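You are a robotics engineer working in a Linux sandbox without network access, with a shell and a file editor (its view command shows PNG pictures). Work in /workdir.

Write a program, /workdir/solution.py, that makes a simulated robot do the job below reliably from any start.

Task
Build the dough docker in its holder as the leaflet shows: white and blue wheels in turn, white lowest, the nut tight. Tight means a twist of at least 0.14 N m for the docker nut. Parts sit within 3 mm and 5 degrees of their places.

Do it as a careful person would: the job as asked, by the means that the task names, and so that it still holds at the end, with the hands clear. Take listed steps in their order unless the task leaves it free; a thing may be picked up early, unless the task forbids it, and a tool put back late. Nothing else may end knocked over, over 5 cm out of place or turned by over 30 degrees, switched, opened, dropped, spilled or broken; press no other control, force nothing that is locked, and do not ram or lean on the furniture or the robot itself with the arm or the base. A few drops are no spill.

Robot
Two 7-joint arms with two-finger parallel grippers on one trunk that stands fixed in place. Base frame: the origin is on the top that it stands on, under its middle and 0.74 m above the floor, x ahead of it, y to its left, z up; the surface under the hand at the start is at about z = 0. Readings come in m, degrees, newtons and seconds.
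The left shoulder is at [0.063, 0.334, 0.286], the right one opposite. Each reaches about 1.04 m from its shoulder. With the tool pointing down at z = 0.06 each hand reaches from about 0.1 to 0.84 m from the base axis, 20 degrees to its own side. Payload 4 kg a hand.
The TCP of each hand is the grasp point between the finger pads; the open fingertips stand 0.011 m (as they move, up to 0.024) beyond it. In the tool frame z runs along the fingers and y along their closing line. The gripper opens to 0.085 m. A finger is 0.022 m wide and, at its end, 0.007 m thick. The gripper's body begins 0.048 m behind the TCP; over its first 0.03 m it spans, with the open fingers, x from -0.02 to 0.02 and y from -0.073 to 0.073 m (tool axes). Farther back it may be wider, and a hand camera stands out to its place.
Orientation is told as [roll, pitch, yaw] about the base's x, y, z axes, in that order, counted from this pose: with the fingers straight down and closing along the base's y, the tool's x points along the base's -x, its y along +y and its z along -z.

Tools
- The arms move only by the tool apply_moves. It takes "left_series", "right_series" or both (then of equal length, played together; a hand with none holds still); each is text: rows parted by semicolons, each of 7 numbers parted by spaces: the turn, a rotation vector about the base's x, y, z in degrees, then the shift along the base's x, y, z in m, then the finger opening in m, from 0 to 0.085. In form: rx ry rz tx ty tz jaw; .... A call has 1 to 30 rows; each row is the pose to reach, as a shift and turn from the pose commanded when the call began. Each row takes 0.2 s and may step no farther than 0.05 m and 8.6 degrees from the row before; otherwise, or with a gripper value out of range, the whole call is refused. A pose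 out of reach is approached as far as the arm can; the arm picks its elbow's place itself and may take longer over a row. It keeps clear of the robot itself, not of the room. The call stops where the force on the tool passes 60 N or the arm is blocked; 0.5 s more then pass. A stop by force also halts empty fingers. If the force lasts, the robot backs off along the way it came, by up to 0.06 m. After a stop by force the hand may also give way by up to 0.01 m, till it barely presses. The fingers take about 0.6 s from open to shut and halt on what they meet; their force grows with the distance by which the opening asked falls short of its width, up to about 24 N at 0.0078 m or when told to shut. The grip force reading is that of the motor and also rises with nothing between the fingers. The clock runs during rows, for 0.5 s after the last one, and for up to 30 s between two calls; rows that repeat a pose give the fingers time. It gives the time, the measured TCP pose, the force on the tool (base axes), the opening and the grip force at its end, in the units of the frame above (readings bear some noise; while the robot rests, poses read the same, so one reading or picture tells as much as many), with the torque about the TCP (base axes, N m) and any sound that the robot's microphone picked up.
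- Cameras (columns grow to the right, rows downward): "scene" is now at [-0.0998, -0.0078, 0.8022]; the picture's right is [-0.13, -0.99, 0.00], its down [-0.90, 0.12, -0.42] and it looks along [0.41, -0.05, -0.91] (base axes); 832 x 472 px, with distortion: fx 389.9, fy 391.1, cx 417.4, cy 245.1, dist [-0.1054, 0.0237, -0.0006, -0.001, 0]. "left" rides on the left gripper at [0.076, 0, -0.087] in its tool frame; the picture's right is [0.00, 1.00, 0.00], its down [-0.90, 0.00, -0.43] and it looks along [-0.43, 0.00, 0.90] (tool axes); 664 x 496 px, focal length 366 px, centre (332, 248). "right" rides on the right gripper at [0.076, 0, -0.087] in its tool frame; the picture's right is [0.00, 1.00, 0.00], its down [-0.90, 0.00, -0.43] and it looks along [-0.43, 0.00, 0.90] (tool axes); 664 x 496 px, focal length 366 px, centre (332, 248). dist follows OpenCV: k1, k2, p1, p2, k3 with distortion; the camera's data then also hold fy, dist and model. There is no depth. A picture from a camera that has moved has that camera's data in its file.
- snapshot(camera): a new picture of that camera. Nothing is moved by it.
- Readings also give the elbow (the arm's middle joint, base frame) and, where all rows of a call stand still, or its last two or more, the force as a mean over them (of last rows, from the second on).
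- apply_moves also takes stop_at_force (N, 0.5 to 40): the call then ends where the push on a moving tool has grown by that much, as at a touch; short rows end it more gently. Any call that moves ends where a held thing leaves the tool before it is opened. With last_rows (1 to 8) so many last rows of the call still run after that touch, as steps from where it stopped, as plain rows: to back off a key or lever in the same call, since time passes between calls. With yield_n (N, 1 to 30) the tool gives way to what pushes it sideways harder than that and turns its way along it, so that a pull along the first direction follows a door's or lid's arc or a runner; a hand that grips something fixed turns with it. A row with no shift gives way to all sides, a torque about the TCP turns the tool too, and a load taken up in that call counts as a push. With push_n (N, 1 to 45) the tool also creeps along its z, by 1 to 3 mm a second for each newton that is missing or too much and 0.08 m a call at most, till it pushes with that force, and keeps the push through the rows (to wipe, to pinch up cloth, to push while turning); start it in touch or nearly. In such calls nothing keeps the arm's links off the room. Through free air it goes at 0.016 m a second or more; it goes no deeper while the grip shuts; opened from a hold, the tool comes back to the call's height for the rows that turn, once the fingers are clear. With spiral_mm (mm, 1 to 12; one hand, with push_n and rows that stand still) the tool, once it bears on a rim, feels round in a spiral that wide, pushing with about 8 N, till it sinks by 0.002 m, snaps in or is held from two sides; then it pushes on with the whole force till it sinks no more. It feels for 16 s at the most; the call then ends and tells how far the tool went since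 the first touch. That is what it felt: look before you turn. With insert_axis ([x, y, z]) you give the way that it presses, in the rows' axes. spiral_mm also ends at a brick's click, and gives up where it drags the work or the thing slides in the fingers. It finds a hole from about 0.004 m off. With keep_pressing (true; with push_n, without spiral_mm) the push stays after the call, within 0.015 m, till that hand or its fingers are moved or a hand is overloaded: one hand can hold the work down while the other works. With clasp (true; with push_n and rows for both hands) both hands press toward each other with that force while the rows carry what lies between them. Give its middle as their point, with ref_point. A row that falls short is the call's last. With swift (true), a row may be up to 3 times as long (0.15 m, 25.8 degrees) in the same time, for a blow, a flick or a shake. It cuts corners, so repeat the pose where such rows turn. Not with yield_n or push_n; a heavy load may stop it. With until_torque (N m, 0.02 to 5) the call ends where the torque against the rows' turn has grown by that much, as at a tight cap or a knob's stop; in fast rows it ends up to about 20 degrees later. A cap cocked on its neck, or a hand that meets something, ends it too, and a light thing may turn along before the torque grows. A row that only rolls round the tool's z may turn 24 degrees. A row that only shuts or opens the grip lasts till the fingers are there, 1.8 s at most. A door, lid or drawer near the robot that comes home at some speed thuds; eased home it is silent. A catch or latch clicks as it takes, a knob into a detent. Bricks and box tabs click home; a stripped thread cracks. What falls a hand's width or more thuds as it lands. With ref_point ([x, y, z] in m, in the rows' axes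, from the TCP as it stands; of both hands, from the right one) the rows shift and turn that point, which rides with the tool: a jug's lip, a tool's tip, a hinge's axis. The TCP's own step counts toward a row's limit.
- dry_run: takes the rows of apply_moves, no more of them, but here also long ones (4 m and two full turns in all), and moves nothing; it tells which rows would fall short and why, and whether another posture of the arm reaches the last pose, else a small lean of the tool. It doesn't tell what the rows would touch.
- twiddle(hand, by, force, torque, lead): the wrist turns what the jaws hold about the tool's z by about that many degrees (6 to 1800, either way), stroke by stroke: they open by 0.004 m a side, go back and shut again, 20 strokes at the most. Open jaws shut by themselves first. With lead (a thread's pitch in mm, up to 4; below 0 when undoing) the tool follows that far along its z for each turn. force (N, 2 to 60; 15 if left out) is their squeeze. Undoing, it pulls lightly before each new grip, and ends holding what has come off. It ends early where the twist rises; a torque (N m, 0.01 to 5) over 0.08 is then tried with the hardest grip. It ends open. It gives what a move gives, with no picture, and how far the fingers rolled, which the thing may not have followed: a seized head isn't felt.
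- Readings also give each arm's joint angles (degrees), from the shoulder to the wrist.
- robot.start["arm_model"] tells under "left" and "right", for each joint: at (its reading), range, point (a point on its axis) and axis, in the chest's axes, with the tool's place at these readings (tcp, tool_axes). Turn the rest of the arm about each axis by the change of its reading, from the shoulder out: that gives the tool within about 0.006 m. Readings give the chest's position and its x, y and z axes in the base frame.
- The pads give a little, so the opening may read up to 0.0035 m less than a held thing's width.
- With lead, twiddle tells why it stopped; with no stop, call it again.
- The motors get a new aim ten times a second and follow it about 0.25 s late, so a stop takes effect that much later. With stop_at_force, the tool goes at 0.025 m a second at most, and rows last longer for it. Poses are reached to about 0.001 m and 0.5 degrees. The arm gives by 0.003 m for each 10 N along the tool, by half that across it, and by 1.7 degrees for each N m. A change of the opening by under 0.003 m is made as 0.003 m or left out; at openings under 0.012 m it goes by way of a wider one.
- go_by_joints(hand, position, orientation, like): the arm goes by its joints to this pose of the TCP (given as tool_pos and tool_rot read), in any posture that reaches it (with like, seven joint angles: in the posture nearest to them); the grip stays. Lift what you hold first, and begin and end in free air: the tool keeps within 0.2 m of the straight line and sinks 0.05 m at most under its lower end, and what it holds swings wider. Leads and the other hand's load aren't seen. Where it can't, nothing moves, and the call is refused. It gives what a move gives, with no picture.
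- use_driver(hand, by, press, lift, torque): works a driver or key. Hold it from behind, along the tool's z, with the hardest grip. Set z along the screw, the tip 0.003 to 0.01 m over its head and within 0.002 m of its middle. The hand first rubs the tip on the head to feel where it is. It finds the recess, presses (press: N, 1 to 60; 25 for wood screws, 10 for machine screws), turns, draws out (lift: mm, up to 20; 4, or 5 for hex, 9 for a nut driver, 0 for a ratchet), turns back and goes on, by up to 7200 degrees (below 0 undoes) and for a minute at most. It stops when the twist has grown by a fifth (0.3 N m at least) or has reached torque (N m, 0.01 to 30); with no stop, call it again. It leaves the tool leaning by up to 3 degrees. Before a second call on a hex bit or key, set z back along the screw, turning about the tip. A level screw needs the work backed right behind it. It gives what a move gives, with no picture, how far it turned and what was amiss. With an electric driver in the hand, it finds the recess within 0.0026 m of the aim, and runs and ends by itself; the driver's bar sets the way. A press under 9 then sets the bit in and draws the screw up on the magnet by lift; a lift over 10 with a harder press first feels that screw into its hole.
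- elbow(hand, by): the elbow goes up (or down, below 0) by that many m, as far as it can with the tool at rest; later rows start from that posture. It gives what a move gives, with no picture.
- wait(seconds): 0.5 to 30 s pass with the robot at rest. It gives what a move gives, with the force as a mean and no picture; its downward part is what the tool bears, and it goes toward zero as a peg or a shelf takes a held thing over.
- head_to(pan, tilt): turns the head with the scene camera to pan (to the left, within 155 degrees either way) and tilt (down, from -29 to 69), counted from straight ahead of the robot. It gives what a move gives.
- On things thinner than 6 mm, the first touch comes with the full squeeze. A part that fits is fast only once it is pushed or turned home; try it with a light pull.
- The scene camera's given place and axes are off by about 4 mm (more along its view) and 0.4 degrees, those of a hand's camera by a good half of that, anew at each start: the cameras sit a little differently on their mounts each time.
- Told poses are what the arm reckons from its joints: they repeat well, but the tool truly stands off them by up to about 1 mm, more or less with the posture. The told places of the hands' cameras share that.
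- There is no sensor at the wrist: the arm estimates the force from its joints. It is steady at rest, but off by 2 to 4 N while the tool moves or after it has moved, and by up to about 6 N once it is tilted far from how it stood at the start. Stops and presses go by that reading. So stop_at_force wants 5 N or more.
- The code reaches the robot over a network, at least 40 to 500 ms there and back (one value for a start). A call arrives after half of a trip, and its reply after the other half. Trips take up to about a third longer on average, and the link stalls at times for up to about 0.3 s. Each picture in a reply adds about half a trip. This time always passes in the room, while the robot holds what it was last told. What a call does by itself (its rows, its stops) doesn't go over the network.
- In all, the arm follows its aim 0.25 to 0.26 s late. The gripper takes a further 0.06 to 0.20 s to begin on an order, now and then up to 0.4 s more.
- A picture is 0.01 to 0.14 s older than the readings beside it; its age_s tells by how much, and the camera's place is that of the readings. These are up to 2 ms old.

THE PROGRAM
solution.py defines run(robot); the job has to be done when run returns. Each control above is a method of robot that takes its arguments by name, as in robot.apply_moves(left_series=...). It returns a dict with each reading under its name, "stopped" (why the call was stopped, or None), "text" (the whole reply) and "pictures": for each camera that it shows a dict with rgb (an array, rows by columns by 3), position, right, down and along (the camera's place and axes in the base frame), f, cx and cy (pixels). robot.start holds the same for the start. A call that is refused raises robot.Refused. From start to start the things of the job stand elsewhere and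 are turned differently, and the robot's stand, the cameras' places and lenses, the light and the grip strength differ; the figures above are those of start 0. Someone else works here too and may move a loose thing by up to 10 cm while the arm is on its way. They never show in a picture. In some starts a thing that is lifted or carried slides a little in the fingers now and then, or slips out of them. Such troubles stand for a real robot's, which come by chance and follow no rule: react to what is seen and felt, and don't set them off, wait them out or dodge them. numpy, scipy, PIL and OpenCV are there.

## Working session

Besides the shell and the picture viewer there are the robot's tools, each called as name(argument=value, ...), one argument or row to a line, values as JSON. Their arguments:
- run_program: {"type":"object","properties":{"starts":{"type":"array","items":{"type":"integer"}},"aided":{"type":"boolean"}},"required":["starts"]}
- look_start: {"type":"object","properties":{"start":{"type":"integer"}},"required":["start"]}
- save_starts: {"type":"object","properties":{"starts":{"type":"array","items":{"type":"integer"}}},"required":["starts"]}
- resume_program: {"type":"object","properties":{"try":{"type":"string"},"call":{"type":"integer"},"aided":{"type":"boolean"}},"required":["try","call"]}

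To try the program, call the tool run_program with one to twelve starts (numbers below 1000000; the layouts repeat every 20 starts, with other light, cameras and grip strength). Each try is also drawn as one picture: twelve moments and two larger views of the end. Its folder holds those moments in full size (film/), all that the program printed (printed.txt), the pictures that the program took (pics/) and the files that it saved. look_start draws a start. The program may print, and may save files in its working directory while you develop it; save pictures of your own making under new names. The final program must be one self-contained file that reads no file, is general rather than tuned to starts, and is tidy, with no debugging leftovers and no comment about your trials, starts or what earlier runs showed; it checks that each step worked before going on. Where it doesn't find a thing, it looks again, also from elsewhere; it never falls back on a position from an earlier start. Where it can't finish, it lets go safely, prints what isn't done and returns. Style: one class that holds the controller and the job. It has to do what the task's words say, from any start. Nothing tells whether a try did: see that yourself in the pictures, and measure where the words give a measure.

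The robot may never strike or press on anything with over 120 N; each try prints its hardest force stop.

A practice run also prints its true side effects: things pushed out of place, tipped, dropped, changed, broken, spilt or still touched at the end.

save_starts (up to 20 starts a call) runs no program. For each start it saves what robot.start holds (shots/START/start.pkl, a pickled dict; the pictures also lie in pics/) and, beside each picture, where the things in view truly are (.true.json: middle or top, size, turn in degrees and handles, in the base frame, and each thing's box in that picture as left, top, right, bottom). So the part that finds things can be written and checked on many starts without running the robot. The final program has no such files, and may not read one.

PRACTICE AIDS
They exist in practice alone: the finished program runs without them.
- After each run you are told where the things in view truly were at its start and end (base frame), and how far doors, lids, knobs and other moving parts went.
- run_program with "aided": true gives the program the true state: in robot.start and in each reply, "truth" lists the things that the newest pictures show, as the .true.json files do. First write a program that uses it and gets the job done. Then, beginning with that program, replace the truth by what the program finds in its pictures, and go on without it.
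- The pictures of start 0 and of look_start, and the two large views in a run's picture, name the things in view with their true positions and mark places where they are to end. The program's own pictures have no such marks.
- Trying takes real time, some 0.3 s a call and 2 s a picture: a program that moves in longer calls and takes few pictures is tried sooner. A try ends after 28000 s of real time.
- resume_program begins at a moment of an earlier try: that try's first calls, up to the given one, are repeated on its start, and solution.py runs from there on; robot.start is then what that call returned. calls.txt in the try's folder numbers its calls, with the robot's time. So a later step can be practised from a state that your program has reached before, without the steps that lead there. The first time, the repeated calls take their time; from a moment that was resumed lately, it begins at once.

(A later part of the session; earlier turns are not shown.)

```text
0 True holder [-4.   9.6] 1.0 leaf [-3.1  5.2] 0.6 |scene MISS blue wheel [0.214, -0.008] shown=False |scene MISS white wheel [0.102, 0.051] shown=False |scene MISS white wheel [0.281, 0.087] shown=False |scene MISS blue wheel [0.401, 0.153] shown=False |scene FALSE spacer [0.178, 0.372] 0.76 |scene FALSE spacer [0.248, 0.374] 0.65 |scene FALSE spacer [0.366, 0.382] 0.48 |right FALSE white wheel [0.631, -0.319] 0.72 |right FALSE spacer [0.439, -0.325] 0.55 |right FALSE nut [0.288, 0.058] 0.52 |right FALSE spacer [0.519, -0.327] 0.45 t 0.7 0.2 1.3
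1 True holder [-2.4 -2. ] 0.5 |scene MISS end disc [0.238, 0.031] shown=False |scene MISS spacer [0.256, -0.172] shown=False |scene MISS white wheel [0.465, 0.048] shown=False |scene MISS spacer [0.235, -0.115] shown=False |scene MISS spacer [0.287, 0.02] shown=False |scene ang white wheel 5 |scene MISS spacer [0.425, -0.214] shown=False |scene MISS end disc [0.169, 0.027] shown=False |scene MISS nut [0.307, -0.172] shown=False |scene FALSE spacer [0.302, 0.413] 0.82 |scene FALSE white wheel [-0.058, -0.039] 0.79 |scene FALSE white wheel [-0.09, 0.055] 0.68 |scene FALSE spacer [0.23, 0.411] 0.64 |scene FALSE spacer [0.284, 0.413] 0.53 |left FALSE white wheel [0.701, 0.182] 0.71 t 0.7 0.2 1.3
2 True holder [ 3.  -3.6] 0.6 leaf [ 4.5 -4.8] -0.2 |scene MISS blue wheel [0.222, -0.039] shown=False |scene MISS spacer [0.412, -0.166] shown=False |scene MISS white wheel [0.371, 0.066] shown=False |scene MISS blue wheel [0.275, 0.102] shown=False |scene MISS end disc [0.424, -0.013] shown=False |scene FALSE spacer [0.258, 0.364] 0.72 |scene FALSE white wheel [0.698, -0.336] 0.66 |scene FALSE spacer [0.186, 0.36] 0.66 |scene FALSE spacer [0.384, 0.366] 0.51 |left FALSE white wheel [0.283, -0.28] 0.90 |left FALSE spacer [0.223, 0.26] 0.59 |left FALSE spacer [0.262, 0.365] 0.50 |left FALSE spacer [0.39, 0.368] 0.46 t 0.6 0.2 1.1
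3 True holder [7. 0.] -0.4 leaf [ 6.1 -1. ] -0.4 |scene MISS white wheel [0.297, 0.005] shown=False |scene MISS white wheel [0.263, 0.116] shown=False |scene MISS white wheel [0.395, 0.055] shown=False |scene MISS spacer [0.243, -0.064] shown=False |scene MISS blue wheel [0.399, 0.15] shown=False |scene FALSE spacer [0.262, 0.267] 0.71 |scene FALSE white wheel [-0.068, 0.039] 0.71 |scene FALSE spacer [0.192, 0.267] 0.59 |left FALSE white wheel [0.691, 0.133] 0.69 |left FALSE nut [0.658, 0.209] 0.60 |left FALSE spacer [0.261, 0.266] 0.59 |right MISS end disc [0.222, -0.365] shown=True |right FALSE white wheel [0.637, -0.348] 1.01 t 0.7 0.2 1.1
4 True holder [13.4 -7. ] -0.4 leaf [ 15.3 -12.2] -0.4 |scene MISS end disc [0.158, -0.126] shown=False |scene MISS spacer [0.488, 0.045] shown=False |scene MISS blue wheel [0.273, -0.025] shown=False |scene MISS spacer [0.455, -0.045] shown=False |scene MISS spacer [0.317, -0.266] shown=False |scene MISS spacer [0.235, -0.189] shown=False |scene MISS white wheel [0.279, -0.116] shown=False |scene MISS nut [0.341, -0.209] shown=False |scene FALSE white wheel [-0.046, -0.041] 0.71 |scene FALSE spacer [0.32, 0.413] 0.57 |scene FALSE nut [0.445, 0.418] 0.50 |left FALSE white wheel [0.541, 0.208] 0.97 |left FALSE white wheel [0.592, 0.232] 0.81 |left FALSE white wheel [0.54, 0.126] 0.77 |left FALSE white wheel [0.54, 0.075] 0.70 |left FALSE white wheel [0.53, -0.185] 0.68 |left FALSE white wheel [0.539, 0.033] 0.67 |left FALSE spacer [0.524, -0.124] 0.45 |left FALSE spacer [0.531, -0.086] 0.45 |right FALSE white wheel [0.682, -0.473] 1.03 |right FALSE white wheel [0.538, 0.067] 0.67 |right FALSE spacer [0.532, -0.195] 0.60 |right FALSE spacer [0.531, -0.031] 0.46 |right FALSE spacer [0.524, -0.081] 0.46 |right FALSE spacer [0.527, 0.025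] 0.46 t 0.6 0.1 1.2
5 True holder [5.6 5.4] 0.7 leaf [6.3 5.4] 0.1 |scene MISS end disc [0.247, -0.001] shown=False |scene MISS spacer [0.308, -0.068] shown=False |scene MISS blue wheel [0.463, 0.098] shown=False |scene MISS spacer [0.279, -0.215] shown=False |scene MISS spacer [0.187, 0.028] shown=False |scene MISS end disc [0.111, -0.021] shown=False |scene FALSE white wheel [-0.082, -0.057] 0.71 |scene FALSE spacer [0.308, 0.519] 0.51 |left blue wheel as spacer |left FALSE white wheel [0.741, 0.38] 0.95 |left FALSE spacer [0.527, -0.108] 0.52 |left FALSE nut [0.338, 0.582] 0.48 |left FALSE spacer [0.311, 0.518] 0.47 |left FALSE spacer [0.625, -0.168] 0.46 |left FALSE spacer [0.669, -0.192] 0.45 |right FALSE white wheel [0.693, -0.104] 0.68 t 0.6 0.2 1.0
6 True holder [-5.8  5. ] 0.3 leaf [-6.9  3.6] -0.4 |scene MISS blue wheel [0.249, 0.099] shown=False |scene MISS spacer [0.19, 0.084] shown=False |scene MISS white wheel [0.36, -0.021] shown=False |scene MISS spacer [0.251, 0.043] shown=False |scene MISS spacer [0.311, 0.039] shown=False |scene MISS blue wheel [0.196, -0.032] shown=False |scene MISS end disc [0.087, 0.04] shown=False |scene FALSE spacer [0.2, 0.369] 0.78 |scene FALSE white wheel [-0.042, 0.043] 0.68 |scene FALSE spacer [0.152, 0.369] 0.51 |left nut as spacer |left FALSE spacer [0.216, 0.361] 0.68 |left FALSE nut [0.238, 0.435] 0.54 t 0.6 0.2 1.1
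7 True holder [-1.4  0.6] 0.7 leaf [-1.9 -3.8] -0.4 |scene MISS spacer [0.149, 0.094] shown=False |scene MISS white wheel [0.363, 0.025] shown=False |scene MISS blue wheel [0.486, 0.189] shown=False |scene MISS blue wheel [0.468, 0.076] shown=False |scene MISS end disc [0.24, -0.012] shown=False |scene FALSE white wheel [-0.066, 0.039] 0.82 |scene FALSE spacer [0.186, 0.313] 0.74 |scene FALSE spacer [0.252, 0.313] 0.67 |left nut as spacer |left FALSE white wheel [0.626, -0.0] 0.85 |left FALSE spacer [0.26, 0.319] 0.64 |right FALSE white wheel [0.691, 0.214] 0.99 t 0.6 0.1 1.2
8 True holder [11.   3.4] 0.5 leaf [11.5  2.6] -0.3 |scene MISS white wheel [0.15, -0.045] shown=False |scene MISS spacer [0.402, 0.016] shown=False |scene MISS white wheel [0.212, 0.085] shown=False |scene MISS spacer [0.273, -0.008] shown=False |scene MISS spacer [0.406, -0.114] shown=False |scene FALSE spacer [0.196, 0.367] 0.72 |scene FALSE white wheel [-0.074, -0.697] 0.65 |scene FALSE white wheel [-0.034, -0.697] 0.65 |scene FALSE spacer [0.262, 0.367] 0.63 |left FALSE spacer [0.262, 0.371] 0.62 |right FALSE spacer [0.36, 0.086] 0.78 |right FALSE spacer [0.486, -0.334] 0.47 t 0.7 0.1 1.5
9 True holder [8.  4.8] 0.0 leaf [8.1 0.8] -0.7 |scene MISS blue wheel [0.167, -0.024] shown=False |scene MISS spacer [0.254, 0.064] shown=False |scene MISS spacer [0.429, -0.153] shown=False |scene MISS spacer [0.25, -0.158] shown=False |scene FALSE white wheel [-0.098, -0.034] 0.66 |scene FALSE spacer [0.262, 0.47] 0.56 |scene FALSE nut [-0.074, 0.036] 0.48 |left FALSE white wheel [0.28, 0.53] 0.79 |left FALSE spacer [0.482, -0.143] 0.52 |left FALSE spacer [0.538, -0.199] 0.46 |left FALSE spacer [0.517, -0.18] 0.46 |left FALSE spacer [0.552, -0.211] 0.46 |left FALSE spacer [0.503, -0.161] 0.45 |left FALSE spacer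 [0.571, -0.226] 0.45 |right spacer as nut |right FALSE white wheel [0.605, -0.307] 1.04 |right FALSE white wheel [0.635, -0.305] 0.68 |right FALSE spacer [0.628, -0.361] 0.63 |right FALSE spacer [0.483, -0.145] 0.48 t 0.9 0.2 1.1
10 True holder [7.6 1. ] 0.7 leaf [8.5 0.6] 0.0 |scene MISS white wheel [0.179, -0.022] shown=False |scene MISS blue wheel [0.336, 0.153] shown=False |scene MISS spacer [0.49, -0.151] shown=False |scene MISS white wheel [0.442, 0.138] shown=False |scene MISS spacer [0.315, -0.007] shown=False |scene MISS end disc [0.465, -0.09] shown=False |scene MISS nut [0.271, -0.077] shown=False |scene FALSE spacer [0.31, 0.418] 0.73 |scene FALSE spacer [0.24, 0.416] 0.58 |scene FALSE spacer [0.432, 0.424] 0.48 |left FALSE white wheel [0.742, 0.335] 0.79 |left FALSE spacer [0.314, 0.414] 0.70 |left FALSE spacer [0.441, 0.418] 0.46 |right FALSE white wheel [0.684, -0.205] 0.87 |right FALSE white wheel [0.616, -0.585] 0.76 |right FALSE spacer [0.201, -0.027] 0.53 t 0.6 0.2 1.2
11 True holder [5.2 4.8] 0.8 leaf [6.7 7.8] 0.5 |scene MISS end disc [0.41, -0.072] shown=False |scene MISS spacer [0.19, -0.424] shown=False |scene MISS blue wheel [0.274, -0.11] shown=False |scene MISS spacer [0.411, -0.125] shown=False |scene MISS white wheel [0.376, 0.015] shown=False |scene MISS white wheel [0.278, 0.004] shown=False |scene MISS blue wheel [0.387, 0.121] shown=False |scene FALSE spacer [0.186, 0.267] 0.57 |scene FALSE spacer [0.256, 0.269] 0.56 |scene FALSE spacer [-0.102, -0.033] 0.48 |left FALSE white wheel [0.407, 0.285] 0.77 |right spacer as nut |right FALSE white wheel [0.604, -0.393] 0.89 |right FALSE white wheel [0.547, -0.391] 0.80 t 0.7 0.2 1.0
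12 True holder [0.4 2. ] 0.8 leaf [-0.5  0.4] 0.1 |scene MISS end disc [0.473, -0.107] shown=False |scene MISS spacer [0.45, 0.129] shown=False |scene MISS blue wheel [0.468, -0.035] shown=False |scene MISS spacer [0.252, -0.057] shown=False |scene MISS spacer [0.193, -0.113] shown=False |scene MISS white wheel [0.348, 0.112] shown=False |scene ang blue wheel -19 |scene MISS nut [0.228, 0.01] shown=False |scene FALSE spacer [0.234, 0.413] 0.63 |scene FALSE spacer [0.428, 0.419] 0.58 |scene FALSE spacer [0.302, 0.415] 0.55 |left FALSE white wheel [0.744, 0.325] 0.70 |right spacer as nut |right FALSE blue wheel [0.463, 0.245] 1.01 |right FALSE spacer [0.556, -0.449] 0.55 t 0.5 0.1 1.2
13 True holder [ 7.8 -4.2] 0.1 |scene MISS spacer [0.481, 0.157] shown=False |scene MISS spacer [0.343, 0.019] shown=False |scene MISS white wheel [0.47, 0.084] shown=False |scene MISS spacer [0.411, -0.125] shown=False |scene MISS blue wheel [0.274, 0.005] shown=False |scene ang white wheel -14 |scene MISS end disc [0.317, 0.09] shown=False |scene MISS nut [0.124, -0.049] shown=False |left FALSE white wheel [0.694, 0.216] 0.97 |left FALSE white wheel [0.639, 0.217] 0.80 |left FALSE spacer [0.611, 0.228] 0.46 |right spacer as nut |right FALSE white wheel [0.682, 0.327] 0.70 |right FALSE white wheel [0.641, 0.298] 0.67 |right FALSE spacer [0.528, 0.224] 0.57 |right FALSE spacer [0.479, 0.227] 0.49 |right FALSE spacer [0.535, 0.236] 0.46 |right FALSE spacer [0.578, 0.268] 0.46 |right FALSE spacer [0.557, 0.253] 0.46 t 0.6 0.1 1.0
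14 True holder [10.8  3.4] 0.4 leaf [11.1  3. ] -0.0 |scene MISS white wheel [0.156, -0.112] shown=False |scene ang white wheel -14 |scene ang blue wheel 22 |scene MISS white wheel [0.135, -0.003] shown=False |scene MISS nut [0.23, -0.122] shown=False |scene FALSE white wheel [-0.046, -0.043] 0.79 |scene FALSE spacer [0.26, 0.467] 0.61 |left FALSE white wheel [0.598, 0.438] 1.04 |left FALSE white wheel [0.637, 0.437] 0.83 |left FALSE white wheel [0.481, -0.124] 0.70 |left FALSE spacer [0.262, 0.463] 0.60 |left FALSE spacer [0.472, 0.249] 0.50 |left FALSE spacer [0.467, 0.054] 0.47 |left FALSE spacer [0.477, 0.11] 0.47 |left FALSE spacer [0.477, 0.124] 0.46 |left FALSE spacer [0.473, -0.01] 0.46 |left FALSE spacer [0.467, 0.032] 0.45 |left FALSE spacer [0.478, 0.078] 0.45 |right FALSE white wheel [0.585, -0.266] 0.80 |right FALSE white wheel [0.625, -0.278] 0.68 |right FALSE spacer [0.483, -0.158] 0.66 |right FALSE spacer [0.378, 0.164] 0.58 |right FALSE spacer [0.472, 0.245] 0.48 |right FALSE spacer [0.472, -0.121] 0.47 t 0.6 0.1 1.0
15 True holder [ 5.  -3.6] 0.2 leaf [ 5.5 -7.8] 0.3 |scene MISS spacer [0.417, 0.101] shown=False |scene MISS spacer [0.093, -0.054] shown=False |scene MISS white wheel [0.189, 0.414] shown=False |scene MISS spacer [0.247, -0.048] shown=False |scene MISS spacer [0.17, -0.145] shown=False |scene MISS end disc [0.354, -0.138] shown=False |scene FALSE white wheel [-0.044, -0.058] 0.72 |left FALSE spacer [0.26, 0.564] 0.47 |right FALSE white wheel [0.639, -0.481] 0.76 |right FALSE white wheel [0.467, 0.352] 0.68 |right FALSE spacer [0.368, 0.27] 0.64 t 0.5 0.1 1.0
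16 True holder [4.8 4. ] 0.5 leaf [4.3 2.6] 0.2 |scene MISS white wheel [0.364, 0.137] shown=False |scene MISS spacer [0.48, -0.154] shown=False |scene MISS blue wheel [0.527, 0.214] shown=False |scene MISS spacer [0.141, -0.052] shown=False |scene MISS white wheel [0.461, 0.085] shown=False |scene MISS white wheel [0.248, 0.104] shown=False |scene MISS spacer [0.306, -0.047] shown=False |scene MISS blue wheel [0.47, -0.064] shown=False |scene FALSE spacer [0.24, 0.322] 0.71 |scene FALSE spacer [0.306, 0.32] 0.68 |left FALSE spacer [0.314, 0.315] 0.61 |left FALSE spacer [0.242, 0.314] 0.61 |left FALSE spacer [0.609, 0.273] 0.58 |left FALSE spacer [0.688, 0.276] 0.54 |left FALSE spacer [0.641, 0.27] 0.52 |left FALSE nut [0.336, 0.377] 0.51 |right ang white wheel -14 |right FALSE spacer [0.252, 0.078] 0.55 t 0.5 0.1 1.1
17 True holder [2.  4.6] 0.4 leaf [0.9 5.6] -0.8 |scene MISS spacer [0.312, -0.139] shown=False |scene MISS nut [0.269, -0.086] shown=False |scene FALSE spacer [0.308, 0.42] 0.65 |scene FALSE spacer [-0.058, -0.038] 0.48 |left FALSE white wheel [0.622, 0.293] 1.03 |left FALSE white wheel [0.685, 0.292] 0.86 |left FALSE white wheel [0.539, 0.504] 0.80 |left FALSE spacer [0.307, 0.416] 0.64 |left FALSE nut [0.329, 0.48] 0.62 |left FALSE spacer [0.428, 0.42] 0.52 |left FALSE spacer [0.235, 0.416] 0.46 |right FALSE white wheel [0.668, -0.489] 0.76 t 0.6 0.1 1.1
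18 True holder [2.4 0.8] 0.8 leaf [1.3 1.2] 0.1 |scene MISS end disc [0.173, -0.07] shown=False |scene MISS spacer [0.228, -0.046] shown=False |scene MISS spacer [0.151, -0.119] shown=False |scene MISS spacer [0.383, -0.112] shown=False |scene MISS blue wheel [0.083, -0.054] shown=False |scene FALSE white wheel [-0.06, -0.039] 0.83 |scene FALSE white wheel [-0.012, -0.683] 0.73 |scene FALSE white wheel [-0.044, -0.683] 0.72 |scene FALSE spacer [0.206, 0.361] 0.62 |scene FALSE spacer [0.152, 0.361] 0.49 |left FALSE white wheel [0.643, 0.27] 0.65 |right FALSE white wheel [0.588, -0.253] 0.78 t 0.6 0.1 1.0
19 True holder [4.6 8. ] 0.4 leaf [4.5 5.6] -0.2 |scene MISS spacer [0.282, 0.059] shown=False |scene MISS white wheel [0.391, 0.151] shown=False |scene MISS blue wheel [0.249, 0.145] shown=False |scene MISS spacer [0.235, 0.036] shown=False |scene MISS nut [0.148, 0.017] shown=False |scene FALSE white wheel [-0.054, 0.043] 0.69 |scene FALSE spacer [0.382, 0.427] 0.52 |scene FALSE spacer [0.26, 0.421] 0.46 |left FALSE white wheel [0.395, 0.426] 0.77 |left FALSE white wheel [0.691, 0.326] 0.75 |left FALSE spacer [0.421, 0.444] 0.52 |left FALSE spacer [0.555, -0.286] 0.46 |left FALSE spacer [0.59, -0.314] 0.46 |left FALSE spacer [0.577, -0.304] 0.46 |left FALSE spacer [0.626, -0.337] 0.46 |right FALSE nut [0.595, -0.483] 0.69 |right FALSE spacer [0.669, -0.571] 0.49 |right FALSE spacer [0.648, -0.553] 0.47 |right FALSE spacer [0.626, -0.213] 0.46 |right FALSE spacer [0.477, -0.215] 0.46 t 0.5 0.1 1.0
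```

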